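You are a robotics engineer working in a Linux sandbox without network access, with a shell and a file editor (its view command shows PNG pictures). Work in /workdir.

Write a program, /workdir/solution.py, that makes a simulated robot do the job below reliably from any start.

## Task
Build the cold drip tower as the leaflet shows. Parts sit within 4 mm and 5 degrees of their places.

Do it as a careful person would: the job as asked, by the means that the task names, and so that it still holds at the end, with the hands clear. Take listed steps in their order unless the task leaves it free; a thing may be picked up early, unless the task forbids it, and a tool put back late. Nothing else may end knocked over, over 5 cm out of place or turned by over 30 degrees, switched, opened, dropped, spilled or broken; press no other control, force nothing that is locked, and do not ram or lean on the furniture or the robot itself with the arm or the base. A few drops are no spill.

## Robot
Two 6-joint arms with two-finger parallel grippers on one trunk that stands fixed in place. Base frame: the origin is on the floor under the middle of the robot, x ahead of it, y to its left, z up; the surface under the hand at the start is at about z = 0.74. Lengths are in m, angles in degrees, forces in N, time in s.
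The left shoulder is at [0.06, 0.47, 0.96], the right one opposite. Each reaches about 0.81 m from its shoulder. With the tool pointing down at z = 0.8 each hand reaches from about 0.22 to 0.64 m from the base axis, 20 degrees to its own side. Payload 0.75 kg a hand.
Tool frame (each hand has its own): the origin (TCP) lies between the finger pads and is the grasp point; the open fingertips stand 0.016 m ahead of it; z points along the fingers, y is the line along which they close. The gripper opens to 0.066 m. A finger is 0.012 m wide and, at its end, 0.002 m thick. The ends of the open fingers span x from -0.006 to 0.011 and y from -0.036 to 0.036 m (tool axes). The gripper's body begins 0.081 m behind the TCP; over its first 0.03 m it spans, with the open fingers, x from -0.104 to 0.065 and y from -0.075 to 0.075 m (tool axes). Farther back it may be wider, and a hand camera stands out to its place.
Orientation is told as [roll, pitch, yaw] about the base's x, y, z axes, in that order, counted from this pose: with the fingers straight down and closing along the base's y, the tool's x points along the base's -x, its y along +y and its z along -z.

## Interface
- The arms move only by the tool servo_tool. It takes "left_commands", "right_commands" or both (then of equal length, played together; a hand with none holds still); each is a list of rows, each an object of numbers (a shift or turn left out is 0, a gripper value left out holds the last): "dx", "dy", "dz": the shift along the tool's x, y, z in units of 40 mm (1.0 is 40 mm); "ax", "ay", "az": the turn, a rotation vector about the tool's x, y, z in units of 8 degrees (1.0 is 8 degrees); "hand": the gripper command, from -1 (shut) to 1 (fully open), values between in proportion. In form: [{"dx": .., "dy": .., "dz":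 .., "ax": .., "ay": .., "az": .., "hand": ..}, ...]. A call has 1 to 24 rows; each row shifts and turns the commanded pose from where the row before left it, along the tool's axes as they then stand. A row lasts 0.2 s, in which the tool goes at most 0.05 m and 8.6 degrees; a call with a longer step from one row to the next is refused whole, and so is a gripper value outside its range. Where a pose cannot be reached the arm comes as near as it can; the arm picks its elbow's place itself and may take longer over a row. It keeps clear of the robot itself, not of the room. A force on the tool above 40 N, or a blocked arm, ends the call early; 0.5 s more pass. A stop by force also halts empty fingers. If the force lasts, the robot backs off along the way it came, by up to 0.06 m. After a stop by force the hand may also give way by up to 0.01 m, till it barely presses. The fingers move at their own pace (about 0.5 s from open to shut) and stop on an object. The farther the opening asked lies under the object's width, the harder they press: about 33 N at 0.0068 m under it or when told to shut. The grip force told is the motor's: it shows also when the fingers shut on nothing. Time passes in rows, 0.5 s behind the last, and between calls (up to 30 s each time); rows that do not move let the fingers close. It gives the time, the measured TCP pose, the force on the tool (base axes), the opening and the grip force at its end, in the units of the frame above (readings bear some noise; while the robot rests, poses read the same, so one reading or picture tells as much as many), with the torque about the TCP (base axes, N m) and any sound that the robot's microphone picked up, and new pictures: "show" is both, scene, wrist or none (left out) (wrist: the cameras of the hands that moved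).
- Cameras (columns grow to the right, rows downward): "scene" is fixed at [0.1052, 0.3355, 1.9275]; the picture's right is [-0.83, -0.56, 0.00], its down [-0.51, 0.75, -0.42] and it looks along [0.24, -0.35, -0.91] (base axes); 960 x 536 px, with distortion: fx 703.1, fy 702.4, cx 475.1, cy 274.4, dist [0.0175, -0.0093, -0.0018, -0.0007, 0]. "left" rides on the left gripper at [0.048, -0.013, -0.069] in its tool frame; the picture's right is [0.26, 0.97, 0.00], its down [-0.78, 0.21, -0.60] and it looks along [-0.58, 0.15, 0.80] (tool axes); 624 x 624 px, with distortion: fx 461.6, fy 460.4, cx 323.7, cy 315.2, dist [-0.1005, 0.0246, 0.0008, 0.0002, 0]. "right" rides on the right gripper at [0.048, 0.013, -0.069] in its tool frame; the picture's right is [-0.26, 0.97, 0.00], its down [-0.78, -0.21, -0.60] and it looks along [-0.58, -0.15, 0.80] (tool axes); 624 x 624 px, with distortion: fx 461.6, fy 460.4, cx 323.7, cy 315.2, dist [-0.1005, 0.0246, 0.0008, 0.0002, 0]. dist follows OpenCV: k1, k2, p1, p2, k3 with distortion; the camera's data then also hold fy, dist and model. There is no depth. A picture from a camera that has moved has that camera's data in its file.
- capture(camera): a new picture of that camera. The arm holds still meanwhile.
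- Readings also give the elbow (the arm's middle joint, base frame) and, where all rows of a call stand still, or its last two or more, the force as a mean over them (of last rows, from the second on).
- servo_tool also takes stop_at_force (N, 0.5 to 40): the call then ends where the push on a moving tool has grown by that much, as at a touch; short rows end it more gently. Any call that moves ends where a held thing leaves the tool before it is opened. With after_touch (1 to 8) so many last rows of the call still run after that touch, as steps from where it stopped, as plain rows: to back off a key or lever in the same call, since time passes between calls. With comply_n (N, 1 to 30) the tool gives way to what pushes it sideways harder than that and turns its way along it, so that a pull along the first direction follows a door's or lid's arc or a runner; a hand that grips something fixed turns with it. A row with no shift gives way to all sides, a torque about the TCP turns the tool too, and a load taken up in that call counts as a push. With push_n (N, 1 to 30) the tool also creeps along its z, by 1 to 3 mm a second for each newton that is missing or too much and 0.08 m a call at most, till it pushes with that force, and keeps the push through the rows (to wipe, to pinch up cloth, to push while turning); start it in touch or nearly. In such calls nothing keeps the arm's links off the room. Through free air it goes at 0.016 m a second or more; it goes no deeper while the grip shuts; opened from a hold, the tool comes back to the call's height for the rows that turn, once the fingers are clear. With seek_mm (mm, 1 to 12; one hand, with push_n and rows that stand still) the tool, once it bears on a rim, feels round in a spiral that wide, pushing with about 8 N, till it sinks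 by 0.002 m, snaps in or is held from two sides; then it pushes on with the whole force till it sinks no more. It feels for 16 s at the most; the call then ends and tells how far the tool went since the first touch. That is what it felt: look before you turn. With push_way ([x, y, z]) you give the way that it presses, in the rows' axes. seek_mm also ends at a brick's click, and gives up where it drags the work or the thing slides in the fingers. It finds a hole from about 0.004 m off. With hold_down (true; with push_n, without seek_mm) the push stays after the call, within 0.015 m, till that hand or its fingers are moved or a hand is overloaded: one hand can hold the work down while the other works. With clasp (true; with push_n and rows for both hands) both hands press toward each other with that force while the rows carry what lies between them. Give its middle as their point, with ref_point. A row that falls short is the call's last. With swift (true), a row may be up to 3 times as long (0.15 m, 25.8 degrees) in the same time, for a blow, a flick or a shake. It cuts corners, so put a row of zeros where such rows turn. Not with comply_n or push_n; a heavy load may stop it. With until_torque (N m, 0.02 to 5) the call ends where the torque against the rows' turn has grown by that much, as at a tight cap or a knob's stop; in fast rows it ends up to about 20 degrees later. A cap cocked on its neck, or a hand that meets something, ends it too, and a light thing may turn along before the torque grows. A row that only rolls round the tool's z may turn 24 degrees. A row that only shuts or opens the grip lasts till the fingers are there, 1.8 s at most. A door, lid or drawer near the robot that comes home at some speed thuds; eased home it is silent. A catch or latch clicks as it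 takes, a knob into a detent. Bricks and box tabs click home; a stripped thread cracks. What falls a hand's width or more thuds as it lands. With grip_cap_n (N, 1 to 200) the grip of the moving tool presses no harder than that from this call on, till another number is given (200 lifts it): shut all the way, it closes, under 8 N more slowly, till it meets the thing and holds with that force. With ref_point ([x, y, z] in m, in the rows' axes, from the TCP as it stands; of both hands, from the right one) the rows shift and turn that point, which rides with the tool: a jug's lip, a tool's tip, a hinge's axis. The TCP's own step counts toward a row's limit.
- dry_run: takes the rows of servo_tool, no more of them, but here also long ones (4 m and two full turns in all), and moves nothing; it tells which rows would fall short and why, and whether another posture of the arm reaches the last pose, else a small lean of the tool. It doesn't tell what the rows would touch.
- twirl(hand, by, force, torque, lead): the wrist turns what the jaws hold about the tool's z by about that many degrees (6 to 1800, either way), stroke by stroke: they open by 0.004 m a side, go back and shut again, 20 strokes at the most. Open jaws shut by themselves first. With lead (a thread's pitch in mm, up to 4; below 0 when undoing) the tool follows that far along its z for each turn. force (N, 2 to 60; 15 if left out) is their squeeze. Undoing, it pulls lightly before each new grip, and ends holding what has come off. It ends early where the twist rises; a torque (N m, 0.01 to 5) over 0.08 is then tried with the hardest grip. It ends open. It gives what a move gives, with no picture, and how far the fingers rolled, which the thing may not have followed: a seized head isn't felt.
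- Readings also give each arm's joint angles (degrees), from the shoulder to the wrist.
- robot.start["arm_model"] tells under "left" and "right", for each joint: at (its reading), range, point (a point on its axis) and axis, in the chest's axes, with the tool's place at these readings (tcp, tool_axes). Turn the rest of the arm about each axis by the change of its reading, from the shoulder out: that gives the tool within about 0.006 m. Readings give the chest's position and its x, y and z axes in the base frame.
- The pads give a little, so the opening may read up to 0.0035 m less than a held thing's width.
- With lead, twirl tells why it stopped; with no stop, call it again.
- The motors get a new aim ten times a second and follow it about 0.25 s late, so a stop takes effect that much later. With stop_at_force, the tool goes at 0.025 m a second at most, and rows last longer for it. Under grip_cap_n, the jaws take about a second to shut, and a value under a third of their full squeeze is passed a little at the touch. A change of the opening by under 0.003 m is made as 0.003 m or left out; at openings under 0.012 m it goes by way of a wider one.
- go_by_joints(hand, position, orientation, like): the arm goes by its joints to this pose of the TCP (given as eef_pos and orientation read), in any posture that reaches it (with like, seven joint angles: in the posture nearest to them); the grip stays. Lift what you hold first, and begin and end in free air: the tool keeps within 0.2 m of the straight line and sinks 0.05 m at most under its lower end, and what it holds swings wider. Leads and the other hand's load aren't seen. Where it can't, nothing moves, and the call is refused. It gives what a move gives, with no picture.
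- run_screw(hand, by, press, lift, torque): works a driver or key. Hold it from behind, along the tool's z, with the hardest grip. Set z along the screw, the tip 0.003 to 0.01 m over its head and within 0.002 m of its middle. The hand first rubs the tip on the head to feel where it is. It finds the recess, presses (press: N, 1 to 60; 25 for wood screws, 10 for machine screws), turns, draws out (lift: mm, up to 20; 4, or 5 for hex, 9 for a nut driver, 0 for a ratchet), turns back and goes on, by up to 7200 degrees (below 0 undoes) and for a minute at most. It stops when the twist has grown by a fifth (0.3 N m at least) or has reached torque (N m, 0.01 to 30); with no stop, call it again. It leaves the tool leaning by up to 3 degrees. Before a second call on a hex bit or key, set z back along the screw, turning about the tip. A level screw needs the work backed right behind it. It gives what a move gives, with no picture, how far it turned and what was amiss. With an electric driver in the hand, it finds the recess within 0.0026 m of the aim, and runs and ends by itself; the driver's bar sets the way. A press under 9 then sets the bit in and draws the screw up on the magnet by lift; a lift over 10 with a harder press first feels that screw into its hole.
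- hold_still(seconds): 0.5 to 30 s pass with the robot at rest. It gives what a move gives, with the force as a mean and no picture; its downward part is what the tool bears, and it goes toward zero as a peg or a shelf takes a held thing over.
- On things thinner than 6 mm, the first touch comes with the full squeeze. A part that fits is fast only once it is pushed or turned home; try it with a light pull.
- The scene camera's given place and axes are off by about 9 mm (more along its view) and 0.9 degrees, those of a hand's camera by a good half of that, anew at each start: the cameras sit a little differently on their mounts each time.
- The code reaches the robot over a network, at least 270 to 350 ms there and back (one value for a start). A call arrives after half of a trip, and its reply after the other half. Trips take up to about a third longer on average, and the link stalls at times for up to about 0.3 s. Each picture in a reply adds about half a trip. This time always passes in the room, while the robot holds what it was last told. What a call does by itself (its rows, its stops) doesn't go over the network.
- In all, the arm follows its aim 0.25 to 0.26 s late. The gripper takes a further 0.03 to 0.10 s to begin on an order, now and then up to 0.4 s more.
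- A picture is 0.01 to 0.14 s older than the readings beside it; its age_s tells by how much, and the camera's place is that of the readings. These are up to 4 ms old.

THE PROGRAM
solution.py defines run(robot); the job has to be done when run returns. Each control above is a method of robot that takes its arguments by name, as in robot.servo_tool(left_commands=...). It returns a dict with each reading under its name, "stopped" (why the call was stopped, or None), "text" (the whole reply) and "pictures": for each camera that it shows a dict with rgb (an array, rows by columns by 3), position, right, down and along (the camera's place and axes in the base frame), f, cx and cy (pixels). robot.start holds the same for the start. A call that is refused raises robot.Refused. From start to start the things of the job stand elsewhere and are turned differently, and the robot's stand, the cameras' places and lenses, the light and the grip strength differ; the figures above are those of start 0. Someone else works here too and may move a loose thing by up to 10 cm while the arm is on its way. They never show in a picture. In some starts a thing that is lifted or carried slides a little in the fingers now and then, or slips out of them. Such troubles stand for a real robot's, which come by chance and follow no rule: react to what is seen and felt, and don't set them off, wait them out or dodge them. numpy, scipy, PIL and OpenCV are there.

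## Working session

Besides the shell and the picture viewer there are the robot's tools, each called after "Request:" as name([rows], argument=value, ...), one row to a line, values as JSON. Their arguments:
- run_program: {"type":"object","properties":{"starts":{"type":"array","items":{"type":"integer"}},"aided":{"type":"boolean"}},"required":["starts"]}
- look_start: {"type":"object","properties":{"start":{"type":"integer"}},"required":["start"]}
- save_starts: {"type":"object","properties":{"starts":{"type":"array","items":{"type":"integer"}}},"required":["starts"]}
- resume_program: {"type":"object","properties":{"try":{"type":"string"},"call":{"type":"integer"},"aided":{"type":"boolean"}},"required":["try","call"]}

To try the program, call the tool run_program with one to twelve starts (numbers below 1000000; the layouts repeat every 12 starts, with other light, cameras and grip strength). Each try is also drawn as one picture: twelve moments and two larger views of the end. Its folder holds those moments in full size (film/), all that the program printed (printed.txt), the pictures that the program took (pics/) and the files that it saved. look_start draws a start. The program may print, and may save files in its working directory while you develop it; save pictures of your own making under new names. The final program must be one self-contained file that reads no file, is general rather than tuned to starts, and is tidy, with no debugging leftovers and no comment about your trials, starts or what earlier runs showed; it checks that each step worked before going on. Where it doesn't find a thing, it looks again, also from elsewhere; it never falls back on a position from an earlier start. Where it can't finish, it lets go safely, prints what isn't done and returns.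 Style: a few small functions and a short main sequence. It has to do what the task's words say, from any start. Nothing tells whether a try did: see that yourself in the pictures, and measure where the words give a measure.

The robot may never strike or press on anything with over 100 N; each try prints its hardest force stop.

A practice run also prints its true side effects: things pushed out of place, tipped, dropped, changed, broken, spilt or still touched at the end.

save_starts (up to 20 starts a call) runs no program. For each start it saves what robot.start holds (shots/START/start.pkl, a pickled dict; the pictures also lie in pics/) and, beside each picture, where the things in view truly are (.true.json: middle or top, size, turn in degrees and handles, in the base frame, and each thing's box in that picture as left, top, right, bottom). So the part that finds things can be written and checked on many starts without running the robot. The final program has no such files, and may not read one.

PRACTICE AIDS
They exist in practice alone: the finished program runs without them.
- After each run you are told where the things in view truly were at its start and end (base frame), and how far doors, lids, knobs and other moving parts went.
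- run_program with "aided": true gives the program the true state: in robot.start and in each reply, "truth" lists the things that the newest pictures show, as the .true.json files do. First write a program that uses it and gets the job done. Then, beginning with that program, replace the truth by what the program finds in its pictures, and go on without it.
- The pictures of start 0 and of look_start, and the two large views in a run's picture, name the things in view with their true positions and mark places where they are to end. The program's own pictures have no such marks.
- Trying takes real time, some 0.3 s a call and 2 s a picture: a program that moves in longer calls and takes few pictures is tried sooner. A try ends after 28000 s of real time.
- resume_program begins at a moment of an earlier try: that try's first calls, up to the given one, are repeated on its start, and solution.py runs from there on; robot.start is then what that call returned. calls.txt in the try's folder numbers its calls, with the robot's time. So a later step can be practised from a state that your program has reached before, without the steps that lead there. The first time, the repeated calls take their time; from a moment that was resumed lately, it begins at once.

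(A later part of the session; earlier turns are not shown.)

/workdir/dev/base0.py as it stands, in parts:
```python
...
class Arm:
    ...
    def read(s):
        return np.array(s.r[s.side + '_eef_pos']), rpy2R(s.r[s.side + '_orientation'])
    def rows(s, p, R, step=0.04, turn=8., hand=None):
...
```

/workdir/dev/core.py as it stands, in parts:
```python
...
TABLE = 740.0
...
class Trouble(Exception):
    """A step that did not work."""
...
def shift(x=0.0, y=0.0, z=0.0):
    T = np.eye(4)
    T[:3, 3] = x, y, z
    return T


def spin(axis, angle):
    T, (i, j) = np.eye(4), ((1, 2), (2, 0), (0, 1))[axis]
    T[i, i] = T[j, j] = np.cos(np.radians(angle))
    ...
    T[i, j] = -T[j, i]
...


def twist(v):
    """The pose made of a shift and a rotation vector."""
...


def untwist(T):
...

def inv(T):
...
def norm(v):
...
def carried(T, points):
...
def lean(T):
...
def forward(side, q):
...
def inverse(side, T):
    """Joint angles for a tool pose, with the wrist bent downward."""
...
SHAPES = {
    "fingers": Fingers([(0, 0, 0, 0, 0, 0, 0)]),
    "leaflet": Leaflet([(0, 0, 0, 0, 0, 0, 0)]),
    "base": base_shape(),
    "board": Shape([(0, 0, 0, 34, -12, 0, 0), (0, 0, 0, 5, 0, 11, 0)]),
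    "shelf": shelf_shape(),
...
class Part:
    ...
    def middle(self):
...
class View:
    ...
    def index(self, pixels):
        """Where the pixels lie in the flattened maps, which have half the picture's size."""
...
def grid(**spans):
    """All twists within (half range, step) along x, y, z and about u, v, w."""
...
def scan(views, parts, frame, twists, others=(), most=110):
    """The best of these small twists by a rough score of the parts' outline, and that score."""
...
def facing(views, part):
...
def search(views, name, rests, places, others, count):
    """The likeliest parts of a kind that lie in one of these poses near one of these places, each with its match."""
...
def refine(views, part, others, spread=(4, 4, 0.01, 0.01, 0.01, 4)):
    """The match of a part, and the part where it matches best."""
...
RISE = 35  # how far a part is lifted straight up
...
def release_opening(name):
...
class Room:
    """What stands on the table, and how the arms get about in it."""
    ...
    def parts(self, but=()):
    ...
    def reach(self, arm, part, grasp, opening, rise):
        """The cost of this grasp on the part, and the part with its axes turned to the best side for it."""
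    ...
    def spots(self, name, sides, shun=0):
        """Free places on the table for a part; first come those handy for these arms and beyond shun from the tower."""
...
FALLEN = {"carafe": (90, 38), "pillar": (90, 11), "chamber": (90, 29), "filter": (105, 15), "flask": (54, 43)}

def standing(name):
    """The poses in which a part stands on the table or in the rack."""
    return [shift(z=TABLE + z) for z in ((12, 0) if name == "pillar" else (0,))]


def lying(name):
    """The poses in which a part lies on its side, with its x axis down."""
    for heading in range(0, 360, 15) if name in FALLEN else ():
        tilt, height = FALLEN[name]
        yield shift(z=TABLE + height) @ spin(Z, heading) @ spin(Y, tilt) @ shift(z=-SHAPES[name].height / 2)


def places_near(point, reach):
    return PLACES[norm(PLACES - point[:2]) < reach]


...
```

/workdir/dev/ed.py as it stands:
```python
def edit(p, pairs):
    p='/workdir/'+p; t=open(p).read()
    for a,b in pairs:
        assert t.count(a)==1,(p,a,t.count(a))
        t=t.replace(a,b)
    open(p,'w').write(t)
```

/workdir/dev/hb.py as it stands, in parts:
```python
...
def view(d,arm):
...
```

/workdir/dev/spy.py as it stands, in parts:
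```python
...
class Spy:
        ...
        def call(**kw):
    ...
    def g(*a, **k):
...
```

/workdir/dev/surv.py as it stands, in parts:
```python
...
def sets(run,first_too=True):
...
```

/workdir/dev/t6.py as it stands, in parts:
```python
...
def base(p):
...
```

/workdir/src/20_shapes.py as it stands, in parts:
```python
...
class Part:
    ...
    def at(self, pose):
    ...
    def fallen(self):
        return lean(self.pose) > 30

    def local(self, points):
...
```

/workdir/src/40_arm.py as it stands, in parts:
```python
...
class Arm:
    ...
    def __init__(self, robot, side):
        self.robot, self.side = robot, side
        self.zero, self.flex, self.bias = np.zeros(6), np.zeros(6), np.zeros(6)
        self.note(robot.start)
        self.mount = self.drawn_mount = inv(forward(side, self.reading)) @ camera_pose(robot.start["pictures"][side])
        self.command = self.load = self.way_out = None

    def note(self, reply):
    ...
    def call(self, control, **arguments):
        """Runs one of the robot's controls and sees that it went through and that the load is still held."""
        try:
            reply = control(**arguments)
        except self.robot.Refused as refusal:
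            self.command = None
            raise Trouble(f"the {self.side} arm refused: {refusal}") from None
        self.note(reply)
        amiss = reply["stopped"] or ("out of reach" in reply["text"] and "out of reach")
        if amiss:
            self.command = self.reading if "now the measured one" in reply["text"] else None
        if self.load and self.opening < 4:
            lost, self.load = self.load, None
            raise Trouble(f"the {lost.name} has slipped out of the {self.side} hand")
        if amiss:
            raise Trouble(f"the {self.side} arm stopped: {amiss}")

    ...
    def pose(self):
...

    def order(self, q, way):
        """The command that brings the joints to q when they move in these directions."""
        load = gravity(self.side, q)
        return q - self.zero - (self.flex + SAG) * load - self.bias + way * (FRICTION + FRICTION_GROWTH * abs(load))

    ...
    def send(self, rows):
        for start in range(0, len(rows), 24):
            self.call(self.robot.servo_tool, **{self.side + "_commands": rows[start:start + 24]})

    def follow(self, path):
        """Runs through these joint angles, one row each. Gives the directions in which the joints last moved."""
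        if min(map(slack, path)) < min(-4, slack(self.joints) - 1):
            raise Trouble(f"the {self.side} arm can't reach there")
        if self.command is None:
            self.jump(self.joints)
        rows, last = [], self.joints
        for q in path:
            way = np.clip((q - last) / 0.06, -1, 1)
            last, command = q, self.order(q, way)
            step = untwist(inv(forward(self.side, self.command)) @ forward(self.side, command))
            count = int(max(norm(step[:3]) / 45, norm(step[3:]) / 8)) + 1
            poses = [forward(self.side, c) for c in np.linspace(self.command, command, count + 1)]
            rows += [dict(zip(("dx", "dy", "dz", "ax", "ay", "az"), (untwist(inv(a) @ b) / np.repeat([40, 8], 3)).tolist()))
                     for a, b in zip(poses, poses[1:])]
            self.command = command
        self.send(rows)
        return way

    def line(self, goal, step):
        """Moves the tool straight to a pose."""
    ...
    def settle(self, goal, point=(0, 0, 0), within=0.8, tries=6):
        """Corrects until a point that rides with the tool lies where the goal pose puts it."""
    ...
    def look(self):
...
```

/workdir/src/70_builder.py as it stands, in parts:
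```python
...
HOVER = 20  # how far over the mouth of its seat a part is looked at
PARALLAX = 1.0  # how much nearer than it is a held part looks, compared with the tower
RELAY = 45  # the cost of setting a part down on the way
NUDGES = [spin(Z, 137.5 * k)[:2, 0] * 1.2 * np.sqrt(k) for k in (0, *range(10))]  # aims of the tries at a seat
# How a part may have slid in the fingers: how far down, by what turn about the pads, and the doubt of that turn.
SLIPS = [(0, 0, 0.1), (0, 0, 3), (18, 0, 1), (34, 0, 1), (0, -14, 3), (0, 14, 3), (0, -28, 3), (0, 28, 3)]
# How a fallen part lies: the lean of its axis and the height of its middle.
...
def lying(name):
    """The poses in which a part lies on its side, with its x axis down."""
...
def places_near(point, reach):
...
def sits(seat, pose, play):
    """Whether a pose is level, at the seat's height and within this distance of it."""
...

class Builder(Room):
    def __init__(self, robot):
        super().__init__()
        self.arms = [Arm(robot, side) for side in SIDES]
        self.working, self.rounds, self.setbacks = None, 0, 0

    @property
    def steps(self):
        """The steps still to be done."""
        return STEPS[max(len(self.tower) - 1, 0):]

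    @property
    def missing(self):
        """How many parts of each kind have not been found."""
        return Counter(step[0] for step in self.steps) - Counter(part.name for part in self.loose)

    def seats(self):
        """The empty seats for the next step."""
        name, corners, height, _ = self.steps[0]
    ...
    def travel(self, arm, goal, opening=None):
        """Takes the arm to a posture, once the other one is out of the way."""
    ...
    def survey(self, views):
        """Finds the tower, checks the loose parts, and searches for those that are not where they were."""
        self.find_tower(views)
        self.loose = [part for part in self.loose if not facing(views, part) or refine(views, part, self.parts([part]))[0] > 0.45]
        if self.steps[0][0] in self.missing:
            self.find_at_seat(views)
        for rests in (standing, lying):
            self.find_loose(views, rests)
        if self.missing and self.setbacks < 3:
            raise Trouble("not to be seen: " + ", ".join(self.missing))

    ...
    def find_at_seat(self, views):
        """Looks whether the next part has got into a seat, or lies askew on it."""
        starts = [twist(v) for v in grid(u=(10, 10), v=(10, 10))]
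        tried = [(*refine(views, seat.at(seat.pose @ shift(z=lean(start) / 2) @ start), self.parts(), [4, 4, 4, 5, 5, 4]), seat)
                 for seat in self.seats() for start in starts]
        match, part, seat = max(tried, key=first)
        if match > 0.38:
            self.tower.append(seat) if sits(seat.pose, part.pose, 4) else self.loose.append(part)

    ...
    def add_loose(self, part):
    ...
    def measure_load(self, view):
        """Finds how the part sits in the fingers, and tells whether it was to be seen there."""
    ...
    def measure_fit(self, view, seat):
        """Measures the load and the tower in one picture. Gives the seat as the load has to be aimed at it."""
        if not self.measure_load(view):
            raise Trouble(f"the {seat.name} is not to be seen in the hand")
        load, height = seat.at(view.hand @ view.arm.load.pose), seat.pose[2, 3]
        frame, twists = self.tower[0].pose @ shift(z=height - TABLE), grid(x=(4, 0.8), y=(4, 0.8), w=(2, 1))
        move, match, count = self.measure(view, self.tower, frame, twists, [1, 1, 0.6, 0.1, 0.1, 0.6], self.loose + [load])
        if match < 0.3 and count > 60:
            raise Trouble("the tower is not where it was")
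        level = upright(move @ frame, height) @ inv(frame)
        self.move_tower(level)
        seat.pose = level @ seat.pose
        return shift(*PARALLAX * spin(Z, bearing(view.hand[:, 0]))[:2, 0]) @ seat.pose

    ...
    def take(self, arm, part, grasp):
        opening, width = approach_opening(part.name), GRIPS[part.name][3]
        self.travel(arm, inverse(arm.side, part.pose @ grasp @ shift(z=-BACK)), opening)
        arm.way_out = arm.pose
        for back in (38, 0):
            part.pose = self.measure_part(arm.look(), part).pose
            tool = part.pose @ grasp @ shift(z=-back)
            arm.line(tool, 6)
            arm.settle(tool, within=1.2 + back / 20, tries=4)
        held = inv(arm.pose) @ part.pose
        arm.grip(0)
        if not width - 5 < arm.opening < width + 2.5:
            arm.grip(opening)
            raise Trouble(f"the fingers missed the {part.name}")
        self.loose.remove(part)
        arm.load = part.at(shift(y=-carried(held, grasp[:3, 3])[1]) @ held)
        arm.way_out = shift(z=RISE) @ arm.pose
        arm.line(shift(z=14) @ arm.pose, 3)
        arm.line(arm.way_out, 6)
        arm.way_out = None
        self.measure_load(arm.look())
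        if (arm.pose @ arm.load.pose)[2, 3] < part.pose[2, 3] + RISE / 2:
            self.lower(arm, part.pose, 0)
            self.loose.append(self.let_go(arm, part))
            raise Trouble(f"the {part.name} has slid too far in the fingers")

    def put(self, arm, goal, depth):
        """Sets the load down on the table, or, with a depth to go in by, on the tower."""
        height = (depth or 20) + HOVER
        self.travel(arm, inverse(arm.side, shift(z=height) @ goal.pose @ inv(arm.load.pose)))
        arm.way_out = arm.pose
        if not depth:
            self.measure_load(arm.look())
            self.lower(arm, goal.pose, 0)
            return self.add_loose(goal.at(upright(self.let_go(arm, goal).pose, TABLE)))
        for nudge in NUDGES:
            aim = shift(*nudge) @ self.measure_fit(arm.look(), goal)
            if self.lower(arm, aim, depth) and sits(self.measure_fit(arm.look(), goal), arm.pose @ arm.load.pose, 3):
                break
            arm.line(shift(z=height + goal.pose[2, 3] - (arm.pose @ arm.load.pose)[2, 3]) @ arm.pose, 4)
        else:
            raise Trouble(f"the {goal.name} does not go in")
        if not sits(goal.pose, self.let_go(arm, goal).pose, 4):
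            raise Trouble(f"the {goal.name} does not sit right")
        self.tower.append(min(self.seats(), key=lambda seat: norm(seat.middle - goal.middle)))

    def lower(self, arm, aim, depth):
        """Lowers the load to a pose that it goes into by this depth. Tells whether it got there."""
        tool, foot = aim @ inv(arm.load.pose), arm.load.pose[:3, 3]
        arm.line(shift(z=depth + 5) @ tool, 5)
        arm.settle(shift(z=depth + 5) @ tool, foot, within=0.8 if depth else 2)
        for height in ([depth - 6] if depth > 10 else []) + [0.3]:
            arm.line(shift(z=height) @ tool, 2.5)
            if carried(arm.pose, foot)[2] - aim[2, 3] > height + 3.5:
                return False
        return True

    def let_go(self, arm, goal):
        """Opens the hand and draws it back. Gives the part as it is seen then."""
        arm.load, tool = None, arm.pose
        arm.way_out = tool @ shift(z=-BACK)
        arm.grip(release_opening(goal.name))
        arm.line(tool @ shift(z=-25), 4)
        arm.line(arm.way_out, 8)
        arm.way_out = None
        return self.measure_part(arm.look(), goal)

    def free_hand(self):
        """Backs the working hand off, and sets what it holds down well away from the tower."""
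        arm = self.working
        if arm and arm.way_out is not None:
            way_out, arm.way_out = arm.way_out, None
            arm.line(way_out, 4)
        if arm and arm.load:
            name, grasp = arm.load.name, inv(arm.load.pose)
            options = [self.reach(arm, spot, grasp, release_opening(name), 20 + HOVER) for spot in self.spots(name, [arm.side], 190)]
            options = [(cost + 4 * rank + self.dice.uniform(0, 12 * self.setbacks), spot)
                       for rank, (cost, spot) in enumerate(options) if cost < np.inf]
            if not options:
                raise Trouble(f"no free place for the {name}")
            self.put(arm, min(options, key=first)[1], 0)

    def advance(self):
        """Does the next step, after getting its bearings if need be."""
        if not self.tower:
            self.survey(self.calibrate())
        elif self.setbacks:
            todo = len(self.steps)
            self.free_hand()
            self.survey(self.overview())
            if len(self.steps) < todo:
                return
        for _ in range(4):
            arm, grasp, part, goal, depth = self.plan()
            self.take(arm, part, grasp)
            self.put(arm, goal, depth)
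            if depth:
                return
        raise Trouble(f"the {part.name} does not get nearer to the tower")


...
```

```bash
cd /workdir && cp -r src src_v4 && python3 - <<'E'
import sys; sys.path.insert(0,'dev')
from ed import edit
edit('src/40_arm.py',[
("        self.command = self.load = self.way_out = None\n","        self.command = self.load = self.source = self.way_out = None\n"),
('''        self.note(reply)
        amiss''','''        before = self.opening
        self.note(reply)
        amiss'''),
('''        if self.load and self.opening < 4:
            lost, self.load = self.load, None
            raise Trouble(f"the {lost.name} has slipped out of the {self.side} hand")
''','''        if self.load and self.opening < max(4, before - 5):
            name, self.load = self.load.name, self.load if self.opening > 4 else None
            raise Trouble(f"the {name} has slipped in the {self.side} hand")
'''),
('''    def order(self''','''    @property
    def load_pose(self):
        return self.pose @ self.load.pose

    def order(self'''),
('''        for start in range(0, len(rows), 24):
            self.call(self.robot.servo_tool, **{self.side + "_commands": rows[start:start + 24]})
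''','''        self.call(self.robot.servo_tool, **{self.side + "_commands": rows})
'''),
('''        rows, last = [], self.joints
''','''        commands, last = [self.command], self.joints
'''),
('''            step = untwist(inv(forward(self.side, self.command)) @ forward(self.side, command))
            count = int(max(norm(step[:3]) / 45, norm(step[3:]) / 8)) + 1
            poses = [forward(self.side, c) for c in np.linspace(self.command, command, count + 1)]
            rows += [dict(zip(("dx", "dy", "dz", "ax", "ay", "az"), (untwist(inv(a) @ b) / np.repeat([40, 8], 3)).tolist()))
                     for a, b in zip(poses, poses[1:])]
            self.command = command
        self.send(rows)
        return way
''','''            step = self.step(commands[-1], command)
            commands.extend(np.linspace(commands[-1], command, int(max(norm(step[:3]), norm(step[3:]))) + 2)[1:])
        for start in range(0, len(commands) - 1, 24):
            stretch = commands[start:start + 25]
            self.command = stretch[-1]
            self.send([dict(zip(ROW, self.step(a, b).tolist())) for a, b in zip(stretch, stretch[1:])])
        return way
'''),
('''    def follow(self''','''    def step(self, a, b):
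        """The tool's move between two postures, in the units of a row."""
        return untwist(inv(forward(self.side, a)) @ forward(self.side, b)) / [40, 40, 40, 8, 8, 8]

    def follow(self'''),
("SAG = ",'ROW = ("dx", "dy", "dz", "ax", "ay", "az")\nSAG = '),
])
edit('src/20_shapes.py',[("return lean(self.pose) > 30","return lean(self.pose) > 45")])
edit('src/70_builder.py',[
("for k in (0, *range(10))]","for k in (0, *range(5))]"),
("RELAY = 45",'PLAY = {"filter": 3, "lid": 3}  # how far off their seat those parts may be that the seat does not guide\nRELAY = 45'),
('''        self.loose = [part for part in self.loose if not facing(views, part) or refine(views, part, self.parts([part]))[0] > 0.45]
''','''        top = list(itertools.takewhile(lambda part: part.name == self.tower[-1].name, self.tower[:0:-1]))
        gone = [part for part in self.loose + top if facing(views, part) and refine(views, part, self.parts([part]))[0] < 0.42]
        self.tower, self.loose = ([part for part in parts if part not in gone] for parts in (self.tower, self.loose))
'''),
('''        """Finds the tower, checks the loose parts, and searches for those that are not where they were."""''',
 '''        """Finds the tower, checks its top and the loose parts, and searches for those that are not where they were."""'''),
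('''        starts = [twist(v) for v in grid(u=(10, 10), v=(10, 10))]
        tried = [(*refine(views, seat.at(seat.pose @ shift(z=lean(start) / 2) @ start), self.parts(), [4, 4, 4, 5, 5, 4]), seat)
                 for seat in self.seats() for start in starts]
        match, part, seat = max(tried, key=first)
''','''        guesses = []
        for seat, start in itertools.product(self.seats(), map(twist, grid(u=(30, 10), v=(30, 10)))):
            part = seat.at(seat.pose @ shift(z=min(seat.shape.radius, 30) * lean(start) / 60) @ start)
            best, score = scan(facing(views, part), [part], part.pose, grid(u=(5, 1.25), v=(5, 1.25)), self.parts())
            guesses.append((score, part.at(part.pose @ twist(best)), seat))
        match, part, seat = max(((*refine(views, part, self.parts(), [4, 4, 4, 5, 5, 4]), seat)
                                 for _, part, seat in sorted(guesses, key=first)[-8:]), key=first)
'''),
('''        if not self.measure_load(view):
            raise Trouble(f"the {seat.name} is not to be seen in the hand")
        load, height = seat.at(view.hand @ view.arm.load.pose), seat.pose[2, 3]
''','''        seen, height = self.measure_load(view), seat.pose[2, 3]
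        if height < TABLE + 20:
            return seat.pose
        if not seen:
            raise Trouble(f"the {seat.name} is not to be seen in the hand")
        load = seat.at(view.hand @ view.arm.load.pose)
'''),
('''        arm.load = part.at(shift(y=-carried(held, grasp[:3, 3])[1]) @ held)
''','''        arm.source, arm.load = part, part.at(shift(y=-carried(held, grasp[:3, 3])[1]) @ held)
'''),
('''        if (arm.pose @ arm.load.pose)[2, 3] < part.pose[2, 3] + RISE / 2:
            self.lower(arm, part.pose, 0)
            self.loose.append(self.let_go(arm, part))
            raise Trouble(f"the {part.name} has slid too far in the fingers")
''','''        if is_at(arm.load_pose, part):
            raise Trouble(f"the {part.name} has not come up with the hand")
'''),
('''class Builder(Room):''','''def is_at(pose, part):
    return norm(part.local(pose[:3, 3])) < RISE / 2


class Builder(Room):'''),
])
t=open('src/70_builder.py').read()
a=t.index("    def put(self"); b=t.index("    def let_go(self")
t=t[:a]+'''    def put(self, arm, goal, depth):
        """Sets the load down on the table, or, with a depth to go in by, on the tower."""
        height = (depth or 20) + HOVER
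        if not is_at(arm.load_pose, goal):
            self.travel(arm, inverse(arm.side, shift(z=height) @ goal.pose @ inv(arm.load.pose)))
        arm.way_out = arm.pose
        for nudge in NUDGES:
            aim = shift(*nudge) @ self.measure_fit(arm.look(), goal)
            if self.lower(arm, aim, depth) and sits(self.measure_fit(arm.look(), goal), arm.load_pose, PLAY.get(goal.name, 6)):
                break
            arm.line(shift(z=height + goal.pose[2, 3] - arm.load_pose[2, 3]) @ arm.pose, 4)
        else:
            raise Trouble(f"the {goal.name} does not go into its place")
        part = self.let_go(arm, goal)
        if not depth:
            self.add_loose(part)
        elif sits(goal.pose, part.pose, 4):
            self.tower.append(min(self.seats(), key=lambda seat: norm(seat.middle - goal.middle)))
        else:
            raise Trouble(f"the {goal.name} does not sit right")

    def lower(self, arm, aim, depth):
        """Lowers the load by stages to a pose that it goes into by this depth. Tells whether it got there."""
        tool, over = aim @ inv(arm.load.pose), depth + 5
        for height in (over, depth - 10, 0.3) if depth > 12 else (over, 0.3):
            arm.line(shift(z=height) @ tool, 5 if height == over else 2.5)
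            if arm.load_pose[2, 3] - aim[2, 3] - height > (8 if height == over else 4):
                return False
            if height == over:
                arm.settle(shift(z=over) @ tool, arm.load.pose[:3, 3], within=0.8 if depth else 2)
        return True

'''+t[b:]
a=t.index("    def free_hand(self"); b=t.index("    def advance(self")
t=t[:a]+'''    def free_hand(self):
        """Backs the working hand off, and sets down what it holds."""
        arm = self.working
        if arm and arm.way_out is not None:
            way_out, arm.way_out = arm.way_out, None
            arm.line(way_out, 4)
        if arm and arm.load:
            self.measure_load(arm.look())
            self.put(arm, arm.source if is_at(arm.load_pose, arm.source) else self.resting_place(arm), 0)

    def resting_place(self, arm):
        """A place for the load on the table, well away from the tower."""
        name, grasp = arm.load.name, inv(arm.load.pose)
        options = [self.reach(arm, spot, grasp, release_opening(name), 20 + HOVER) for spot in self.spots(name, [arm.side], 190)]
        options = [(cost + 4 * rank + self.dice.uniform(0, 12 * self.setbacks), spot)
                   for rank, (cost, spot) in enumerate(options) if cost < np.inf]
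        if not options:
            raise Trouble(f"no free place for the {name}")
        return min(options, key=first)[1]

'''+t[b:]
open('src/70_builder.py','w').write(t)
E
python3 dev/build.py dev/spy.py; grep -n "arm.pose @ arm.load.pose" src/*.py
```

```text
(no output)
```

```bash
cd /workdir && python3 - <<'E'
import sys; sys.path.insert(0,'dev')
from ed import edit
edit('src/70_builder.py',[("(18, 0, 1), (34, 0, 1), (0, -14","(16, 0, 1), (32, 0, 1), (46, 0, 1), (0, -14")])
E
python3 dev/build.py dev/spy.py; cat > dev/t1.py <<'E'
from surv import *
class B(Builder):
    def __init__(s): Room.__init__(s); s.setbacks=1
arms,V,calls=load('016_start38')
b=B(); m=V[49].d['measures'][0]; arm=V[50].arm; arm.load=Part('pillar',inv(V[49].hand)@m['result'][0]@m['parts'][0][1])
b.measure_load(V[50]); print('38/50',arm.load.at(V[50].hand@arm.load.pose).middle,lean(V[50].hand@arm.load.pose),'true 280,69,803 + (3,4)')
del V
for views,P in sets('016_start30')[1:5]:
    b=B(); base=[p for p,_ in P if p.name=='base'][0]
    T=[(p,t) for p,t in P if norm(p.middle[:2]-base.middle[:2])<80 and p.name in('carafe','pillar')]
    b.tower=[base]+[p for p,t in T if p.name=='carafe']
    for k in range(3): b.tower.append(b.seats()[0])
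    b.loose=[p for p,t in P if norm(p.middle[:2]-base.middle[:2])>90]
    ms=[refine(views,p,b.parts([p]))[0] for p in b.tower[2:]]
    b.tower=b.tower[:2]+[p for p,m in zip(b.tower[2:],ms) if m>.42]; n=len(b.loose); t0=time.process_time()
    b.find_at_seat(views)
    print(views[0].number,np.round(ms,2),len(b.tower),[(p.middle,lean(p.pose),refine(views,p,b.parts([p]))[0]) for p in b.loose[n:]],[(p.middle,t) for p,t in T if t>5],time.process_time()-t0)
E
cd dev; OMP_NUM_THREADS=1 python3 t1.py
```

```text
38/50 [281.27  71.39 804.64] 2.168152749077326 true 280,69,803 + (3,4)
50 [0.67 0.19 0.49] 4 [(array([415.54, -24.94, 826.36]), np.float64(22.490747252262207), np.float64(0.6938570763231596))] [(array([415.24, -26.12, 827.  ]), 23)] 2.8892958900000005
64 [0.81 0.18 0.71] 4 [(array([415.32, -24.87, 826.4 ]), np.float64(22.49188906508324), np.float64(0.7246206437588166))] [(array([415.24, -26.12, 827.  ]), 23)] 2.9147464319999994
85 [0.66 0.19 0.63] 4 [(array([421.82, -24.93, 824.45]), np.float64(27.59105722933869), np.float64(0.6857842863724061))] [(array([422.24, -25.97, 825.  ]), 28)] 2.8451780950000014
105 [0.7  0.24 0.48] 4 [(array([432.  , -22.02, 820.43]), np.float64(35.094278094625196), np.float64(0.7454296348008788))] [(array([432.17, -22.77, 821.  ]), 35)] 2.7400049939999995
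```

```bash
cd /workdir && python3 - <<'E'
import sys; sys.path.insert(0,'dev')
from ed import edit
edit('src/70_builder.py',[('''        gone = [part for part in self.loose + top if facing(views, part) and refine(views, part, self.parts([part]))[0] < 0.42]
''','''        gone = [part for part in self.loose + top if facing(views, part) and
                refine(views, part, self.parts([part]))[0] < (0.35 if part in top else 0.45)]
''')])
E
python3 dev/build.py dev/spy.py; cat > dev/t2.py <<'E'
from surv import *
for run,at,ks in (('016_start38',[362,207],(1,2)),('015_start22',[415,154],(1,))):
  S=sets(run)
  for views,P in [S[k] for k in ks]:
    others=[p for p,t in P if t<10]; true=[(p.pose@shift(z=63))[:3,3] for p,t in P if t>45 and p.name=='pillar']
    print(run,views[0].number,true)
    for dz in (0,6,12):
        rests=[shift(z=dz)@T for T in lying('pillar')]
        F=search(views,'pillar',rests,places_near(np.array(at),100),others if dz==12 else [o for o in others if o.name!='shelf'],3)
        G=[refine(views,p,others,(4,4,6,4,4,4)) for m,p in F]
        print(dz,[(round(m,2),p.middle.round(),round(m2,2),q.middle.round(),round(lean(q.pose))) for (m,p),(m2,q) in zip(F,G)])
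E
cd dev; OMP_NUM_THREADS=1 python3 t2.py 2>&1 | sed 's/np.float64//g; s/array//g'
```

```text
016_start38 53 [([365.93, 210.22, 763.  ])]
0 [((0.41), ([367., 212., 751.]), (0.42), ([366., 213., 752.]), 87), ((0.33), ([366., 213., 751.]), (0.45), ([366., 212., 751.]), 88), ((0.33), ([361., 209., 751.]), (0.37), ([360., 209., 753.]), 89)]
6 [((0.43), ([364., 211., 757.]), (0.58), ([364., 210., 762.]), 90), ((0.32), ([364., 209., 757.]), (0.35), ([364., 209., 758.]), 92), ((0.31), ([361., 208., 757.]), (0.34), ([361., 208., 758.]), 86)]
12 [((0.58), ([363., 209., 763.]), (0.66), ([362., 209., 765.]), 88), ((0.44), ([380., 192., 763.]), (0.45), ([380., 192., 763.]), 90), ((0.33), ([361., 209., 763.]), (0.34), ([361., 209., 764.]), 91)]
016_start38 65 [([365.93, 210.22, 763.  ])]
0 [((0.58), ([367., 208., 751.]), (0.58), ([368., 208., 749.]), 92), ((0.49), ([373., 203., 751.]), (0.45), ([371., 204., 753.]), 88), ((0.44), ([392., 183., 751.]), (0.38), ([394., 182., 751.]), 87)]
6 [((0.5), ([365., 209., 757.]), (0.62), ([363., 209., 760.]), 93), ((0.42), ([382., 192., 757.]), (0.58), ([380., 192., 763.]), 91), ((0.32), ([366., 207., 757.]), (0.36), ([366., 207., 759.]), 92)]
12 [((0.71), ([363., 209., 763.]), (0.7), ([363., 209., 763.]), 90), ((0.55), ([380., 192., 763.]), (0.55), ([380., 192., 764.]), 92), ((0.3), ([364., 209., 763.]), (0.36), ([363., 209., 765.]), 88)]
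015_start22 31 [([416.26, 155.78, 751.  ])]
0 [((0.83), ([416., 157., 751.]), (0.87), ([416., 157., 751.]), 90), ((0.66), ([437., 169., 751.]), (0.68), ([437., 169., 751.]), 90), ((0.58), ([420., 159., 751.]), (0.61), ([420., 159., 751.]), 90)]
6 [((0.36), ([414., 156., 757.]), (0.88), ([416., 157., 751.]), 90), ((0.3), ([416., 157., 757.]), (0.41), ([417., 157., 753.]), 87), ((0.29), ([439., 170., 757.]), (0.51), ([437., 169., 753.]), 88)]
12 [((0.33), ([412., 140., 763.]), (0.34), ([412., 140., 763.]), 90), ((0.29), ([419., 144., 763.]), (0.3), ([419., 144., 763.]), 90), ((0.3), ([441., 157., 763.]), (0.31), ([440., 157., 763.]), 90)]
```

```bash
cd /workdir && python3 - <<'E'
import sys; sys.path.insert(0,'dev')
from ed import edit
t=open('src/70_builder.py').read()
a=t.index("def standing("); b=t.index("def places_near")
t=t[:a]+'''def standing(name):
    """The poses in which a part stands on the table or on the rack."""
    return [shift(z=TABLE + z) for z in ((12, 0) if name == "pillar" else (0,))]


def lying(name):
    """The poses in which a part lies there on its side, with its x axis down."""
    for level, heading in itertools.product(standing(name), range(0, 360, 15)) if name in FALLEN else ():
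        tilt, height = FALLEN[name]
        yield level @ shift(z=height) @ spin(Z, heading) @ spin(Y, tilt) @ shift(z=-SHAPES[name].height / 2)


'''+t[b:]
open('src/70_builder.py','w').write(t)
E
python3 dev/build.py dev/spy.py; python3 -c "import ast;ast.parse(open('solution.py').read())"; cat > dev/names.py <<'E'
"""undefined global names"""
import sys,dis,builtins,types
src=open('/workdir/dev/core.py').read(); g={}; code=compile(src,'core','exec'); exec(code,g); used=set(); attrs=set()
def walk(c):
    for i in dis.get_instructions(c):
        if i.opname in('LOAD_GLOBAL','LOAD_NAME'): used.add(i.argval)
        if i.opname in('LOAD_ATTR','LOAD_METHOD'): attrs.add(i.argval)
    for k in c.co_consts:
        if isinstance(k,types.CodeType): walk(k)
walk(code)
print('undefined',[n for n in used if n not in g and not hasattr(builtins,n)],'unused',[n for n in g if n not in used and n[:2]!='__'])
print('unused methods',[f'{n}.{m}' for n,c in g.items() if isinstance(c,type) and c.__module__=='builtins' for m in vars(c) if m[:2]!='__' and m not in attrs])
print('long lines',sum(len(l)>120 for l in src.split('\n')),max(map(len,src.split('\n'))),len(src.split('\n')))
E
python3 dev/names.py
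```

```text
undefined [] unused ['run']
unused methods []
long lines 14 133 1310
```

Request:
run_program(starts=[40,44], aided=true)

```text
start 40: the program ran to its end; ended at 853 s after 430 calls; force stops 0; side effects: none; picture: runs/018_start40/film.png
truly, at the start (base frame, m): tower base middle [0.524, -0.029, 0.758], turned -85.0 degrees; walnut pillar middle [0.564, 0.349, 0.815], turned 95.0 degrees; walnut pillar middle [0.569, 0.293, 0.815], turned 95.0 degrees; walnut pillar middle [0.573, 0.238, 0.815], turned 95.0 degrees; walnut pillar middle [0.62, 0.354, 0.815], turned 95.0 degrees; walnut pillar middle [0.625, 0.298, 0.815], turned 95.0 degrees; walnut pillar middle [0.629, 0.242, 0.815], turned 95.0 degrees; walnut shelf middle [0.362, 0.154, 0.746], turned -93.0 degrees; walnut shelf middle [0.427, 0.329, 0.746], turned 18.0 degrees; glass carafe middle [0.403, -0.183, 0.782], turned -94.0 degrees; grounds chamber middle [0.308, -0.2, 0.778], turned 169.0 degrees; white filter middle [0.529, -0.373, 0.774], turned 70.0 degrees; water flask middle [0.533, -0.203, 0.785], turned -166.0 degrees; flask lid middle [0.646, -0.328, 0.755], turned -140.0 degrees
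truly, at the end (base frame, m): tower base middle [0.524, -0.029, 0.758], turned -85.0 degrees; walnut pillar middle [0.488, 0.023, 0.825], turned 86.0 degrees; walnut pillar middle [0.488, 0.024, 0.937], turned 70.0 degrees; walnut pillar middle [0.588, -0.023, 0.825], turned 10.0 degrees; walnut pillar middle [0.498, -0.087, 0.825], turned 84.0 degrees; walnut pillar middle [0.497, -0.087, 0.937], turned 24.0 degrees; walnut pillar middle [0.588, -0.023, 0.937], turned 25.0 degrees; walnut shelf middle [0.54, -0.028, 0.98], turned -85.0 degrees; walnut shelf middle [0.515, -0.016, 0.868], turned 35.0 degrees; glass carafe middle [0.525, -0.029, 0.804], turned -88.0 degrees; grounds chamber middle [0.524, -0.029, 0.9], turned 84.0 degrees; white filter middle [0.526, -0.029, 0.914], turned 75.0 degrees; water flask middle [0.524, -0.029, 1.019], turned -116.0 degrees; flask lid middle [0.523, -0.029, 1.071], turned -59.0 degrees; roast sign middle [0.545, -0.615, 0.813], turned 0.0 degrees; black-labelled bean jar middle [0.465, -0.695, 0.775], turned -90.0 degrees
truly, parts that move: light switch rocker turns from -7 (shut) to 7 (open) degrees: 7 at the start, 7 to 7 on the way, 7 at the end
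The tower is built.

start 44: the program ran to its end; ended at 1050 s after 508 calls; force stops 0; side effects: none; picture: runs/018_start44/film.png
truly, at the start (base frame, m): tower base middle [0.499, 0.026, 0.758], turned -104.0 degrees; walnut pillar middle [0.498, 0.405, 0.815], turned 73.0 degrees; walnut pillar middle [0.482, 0.351, 0.815], turned 73.0 degrees; walnut pillar middle [0.466, 0.297, 0.815], turned 73.0 degrees; walnut pillar middle [0.552, 0.389, 0.815], turned 73.0 degrees; walnut pillar middle [0.536, 0.335, 0.815], turned 73.0 degrees; walnut pillar middle [0.52, 0.281, 0.815], turned 73.0 degrees; walnut shelf middle [0.343, 0.231, 0.746], turned -85.0 degrees; walnut shelf middle [0.326, 0.403, 0.746], turned 9.0 degrees; glass carafe middle [0.396, -0.279, 0.782], turned 20.0 degrees; grounds chamber middle [0.3, -0.313, 0.778], turned 84.0 degrees; white filter middle [0.371, -0.123, 0.774], turned 22.0 degrees; water flask middle [0.312, -0.014, 0.785], turned 108.0 degrees; flask lid middle [0.573, -0.261, 0.755], turned 75.0 degrees; peg board middle [0.509, 0.343, 0.751], turned -107.0 degrees; tower leaflet middle [0.717, 0.022, 0.873], turned -90.0 degrees
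truly, at the end (base frame, m): tower base middle [0.499, 0.026, 0.758], turned -104.0 degrees; walnut pillar middle [0.561, 0.011, 0.825], turned 118.0 degrees; walnut pillar middle [0.455, -0.02, 0.825], turned 83.0 degrees; walnut pillar middle [0.481, 0.088, 0.825], turned 59.0 degrees; walnut pillar middle [0.561, 0.01, 0.937], turned 75.0 degrees; walnut pillar middle [0.481, 0.088, 0.937], turned 89.0 degrees; walnut pillar middle [0.455, -0.02, 0.937], turned 25.0 degrees; walnut shelf middle [0.488, 0.014, 0.868], turned 136.0 degrees; walnut shelf middle [0.495, 0.042, 0.98], turned 16.0 degrees; glass carafe middle [0.499, 0.027, 0.804], turned 81.0 degrees; grounds chamber middle [0.499, 0.027, 0.9], turned -170.0 degrees; white filter middle [0.5, 0.027, 0.914], turned -59.0 degrees; water flask middle [0.5, 0.027, 1.019], turned 154.0 degrees; flask lid middle [0.5, 0.027, 1.072], turned 150.0 degrees; roast sign middle [0.495, -0.565, 0.813], turned 0.0 degrees; black-labelled bean jar middle [0.415, -0.645, 0.775], turned -90.0 degrees
Setback: the pillar has slipped in the left hand.
The tower is built.
```

```bash
cd /workdir; python3 dev/ev.py 018 12; grep -h CAL runs/018*/trace.txt | cut -c1-60; cat > dev/fin.py <<'E'
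"""fin.py prefix: true offsets at the end"""
import sys,glob,re,numpy as np
print(open(glob.glob(f'/workdir/runs/{sys.argv[1]}*')[0]+'/printed.txt').read()[:300])
E
ls runs/018_start44
```

```text
== 018_start40 [430 677s c149s] END plans 14
== 018_start44 [508 829s c167s] END plans 14
   v56 right t38 filter [ 378 -124 740] hd 135 -> filter [504 25 880] hd 46 final :: N 3 [ 3. 0.1 2.7 -0. -0.5 0.1]
   v77 left t30 pillar [525 282 752] hd 0 -> pillar [460 -19 874] hd -44 final :: T(v79 c350):the pillar has slipped in the left hand; b b b
[45 90s c17s] CAL 13 13 [(array([ 0.8,  0.2, -0. , -1.9,  0.
[45 95s c23s] CAL 13 13 [(array([ 0.8,  0.2, -0. , -1.9,  0.
[45 99s c27s] CAL 13 13 [(array([ 0.8,  0.2, -0. , -1.9,  0.
[47 94s c18s] CAL 13 13 [(array([ 1.7,  0.2, -0.5, -4.2, -2.
[47 99s c23s] CAL 13 13 [(array([ 1.7,  0.2, -0.5, -4.2, -2.
[47 103s c27s] CAL 13 13 [(array([ 1.7,  0.2, -0.5, -4.2, -2
calls.txt
film
film.png
log.pkl
pics
printed.txt
solution.py
trace.txt
```

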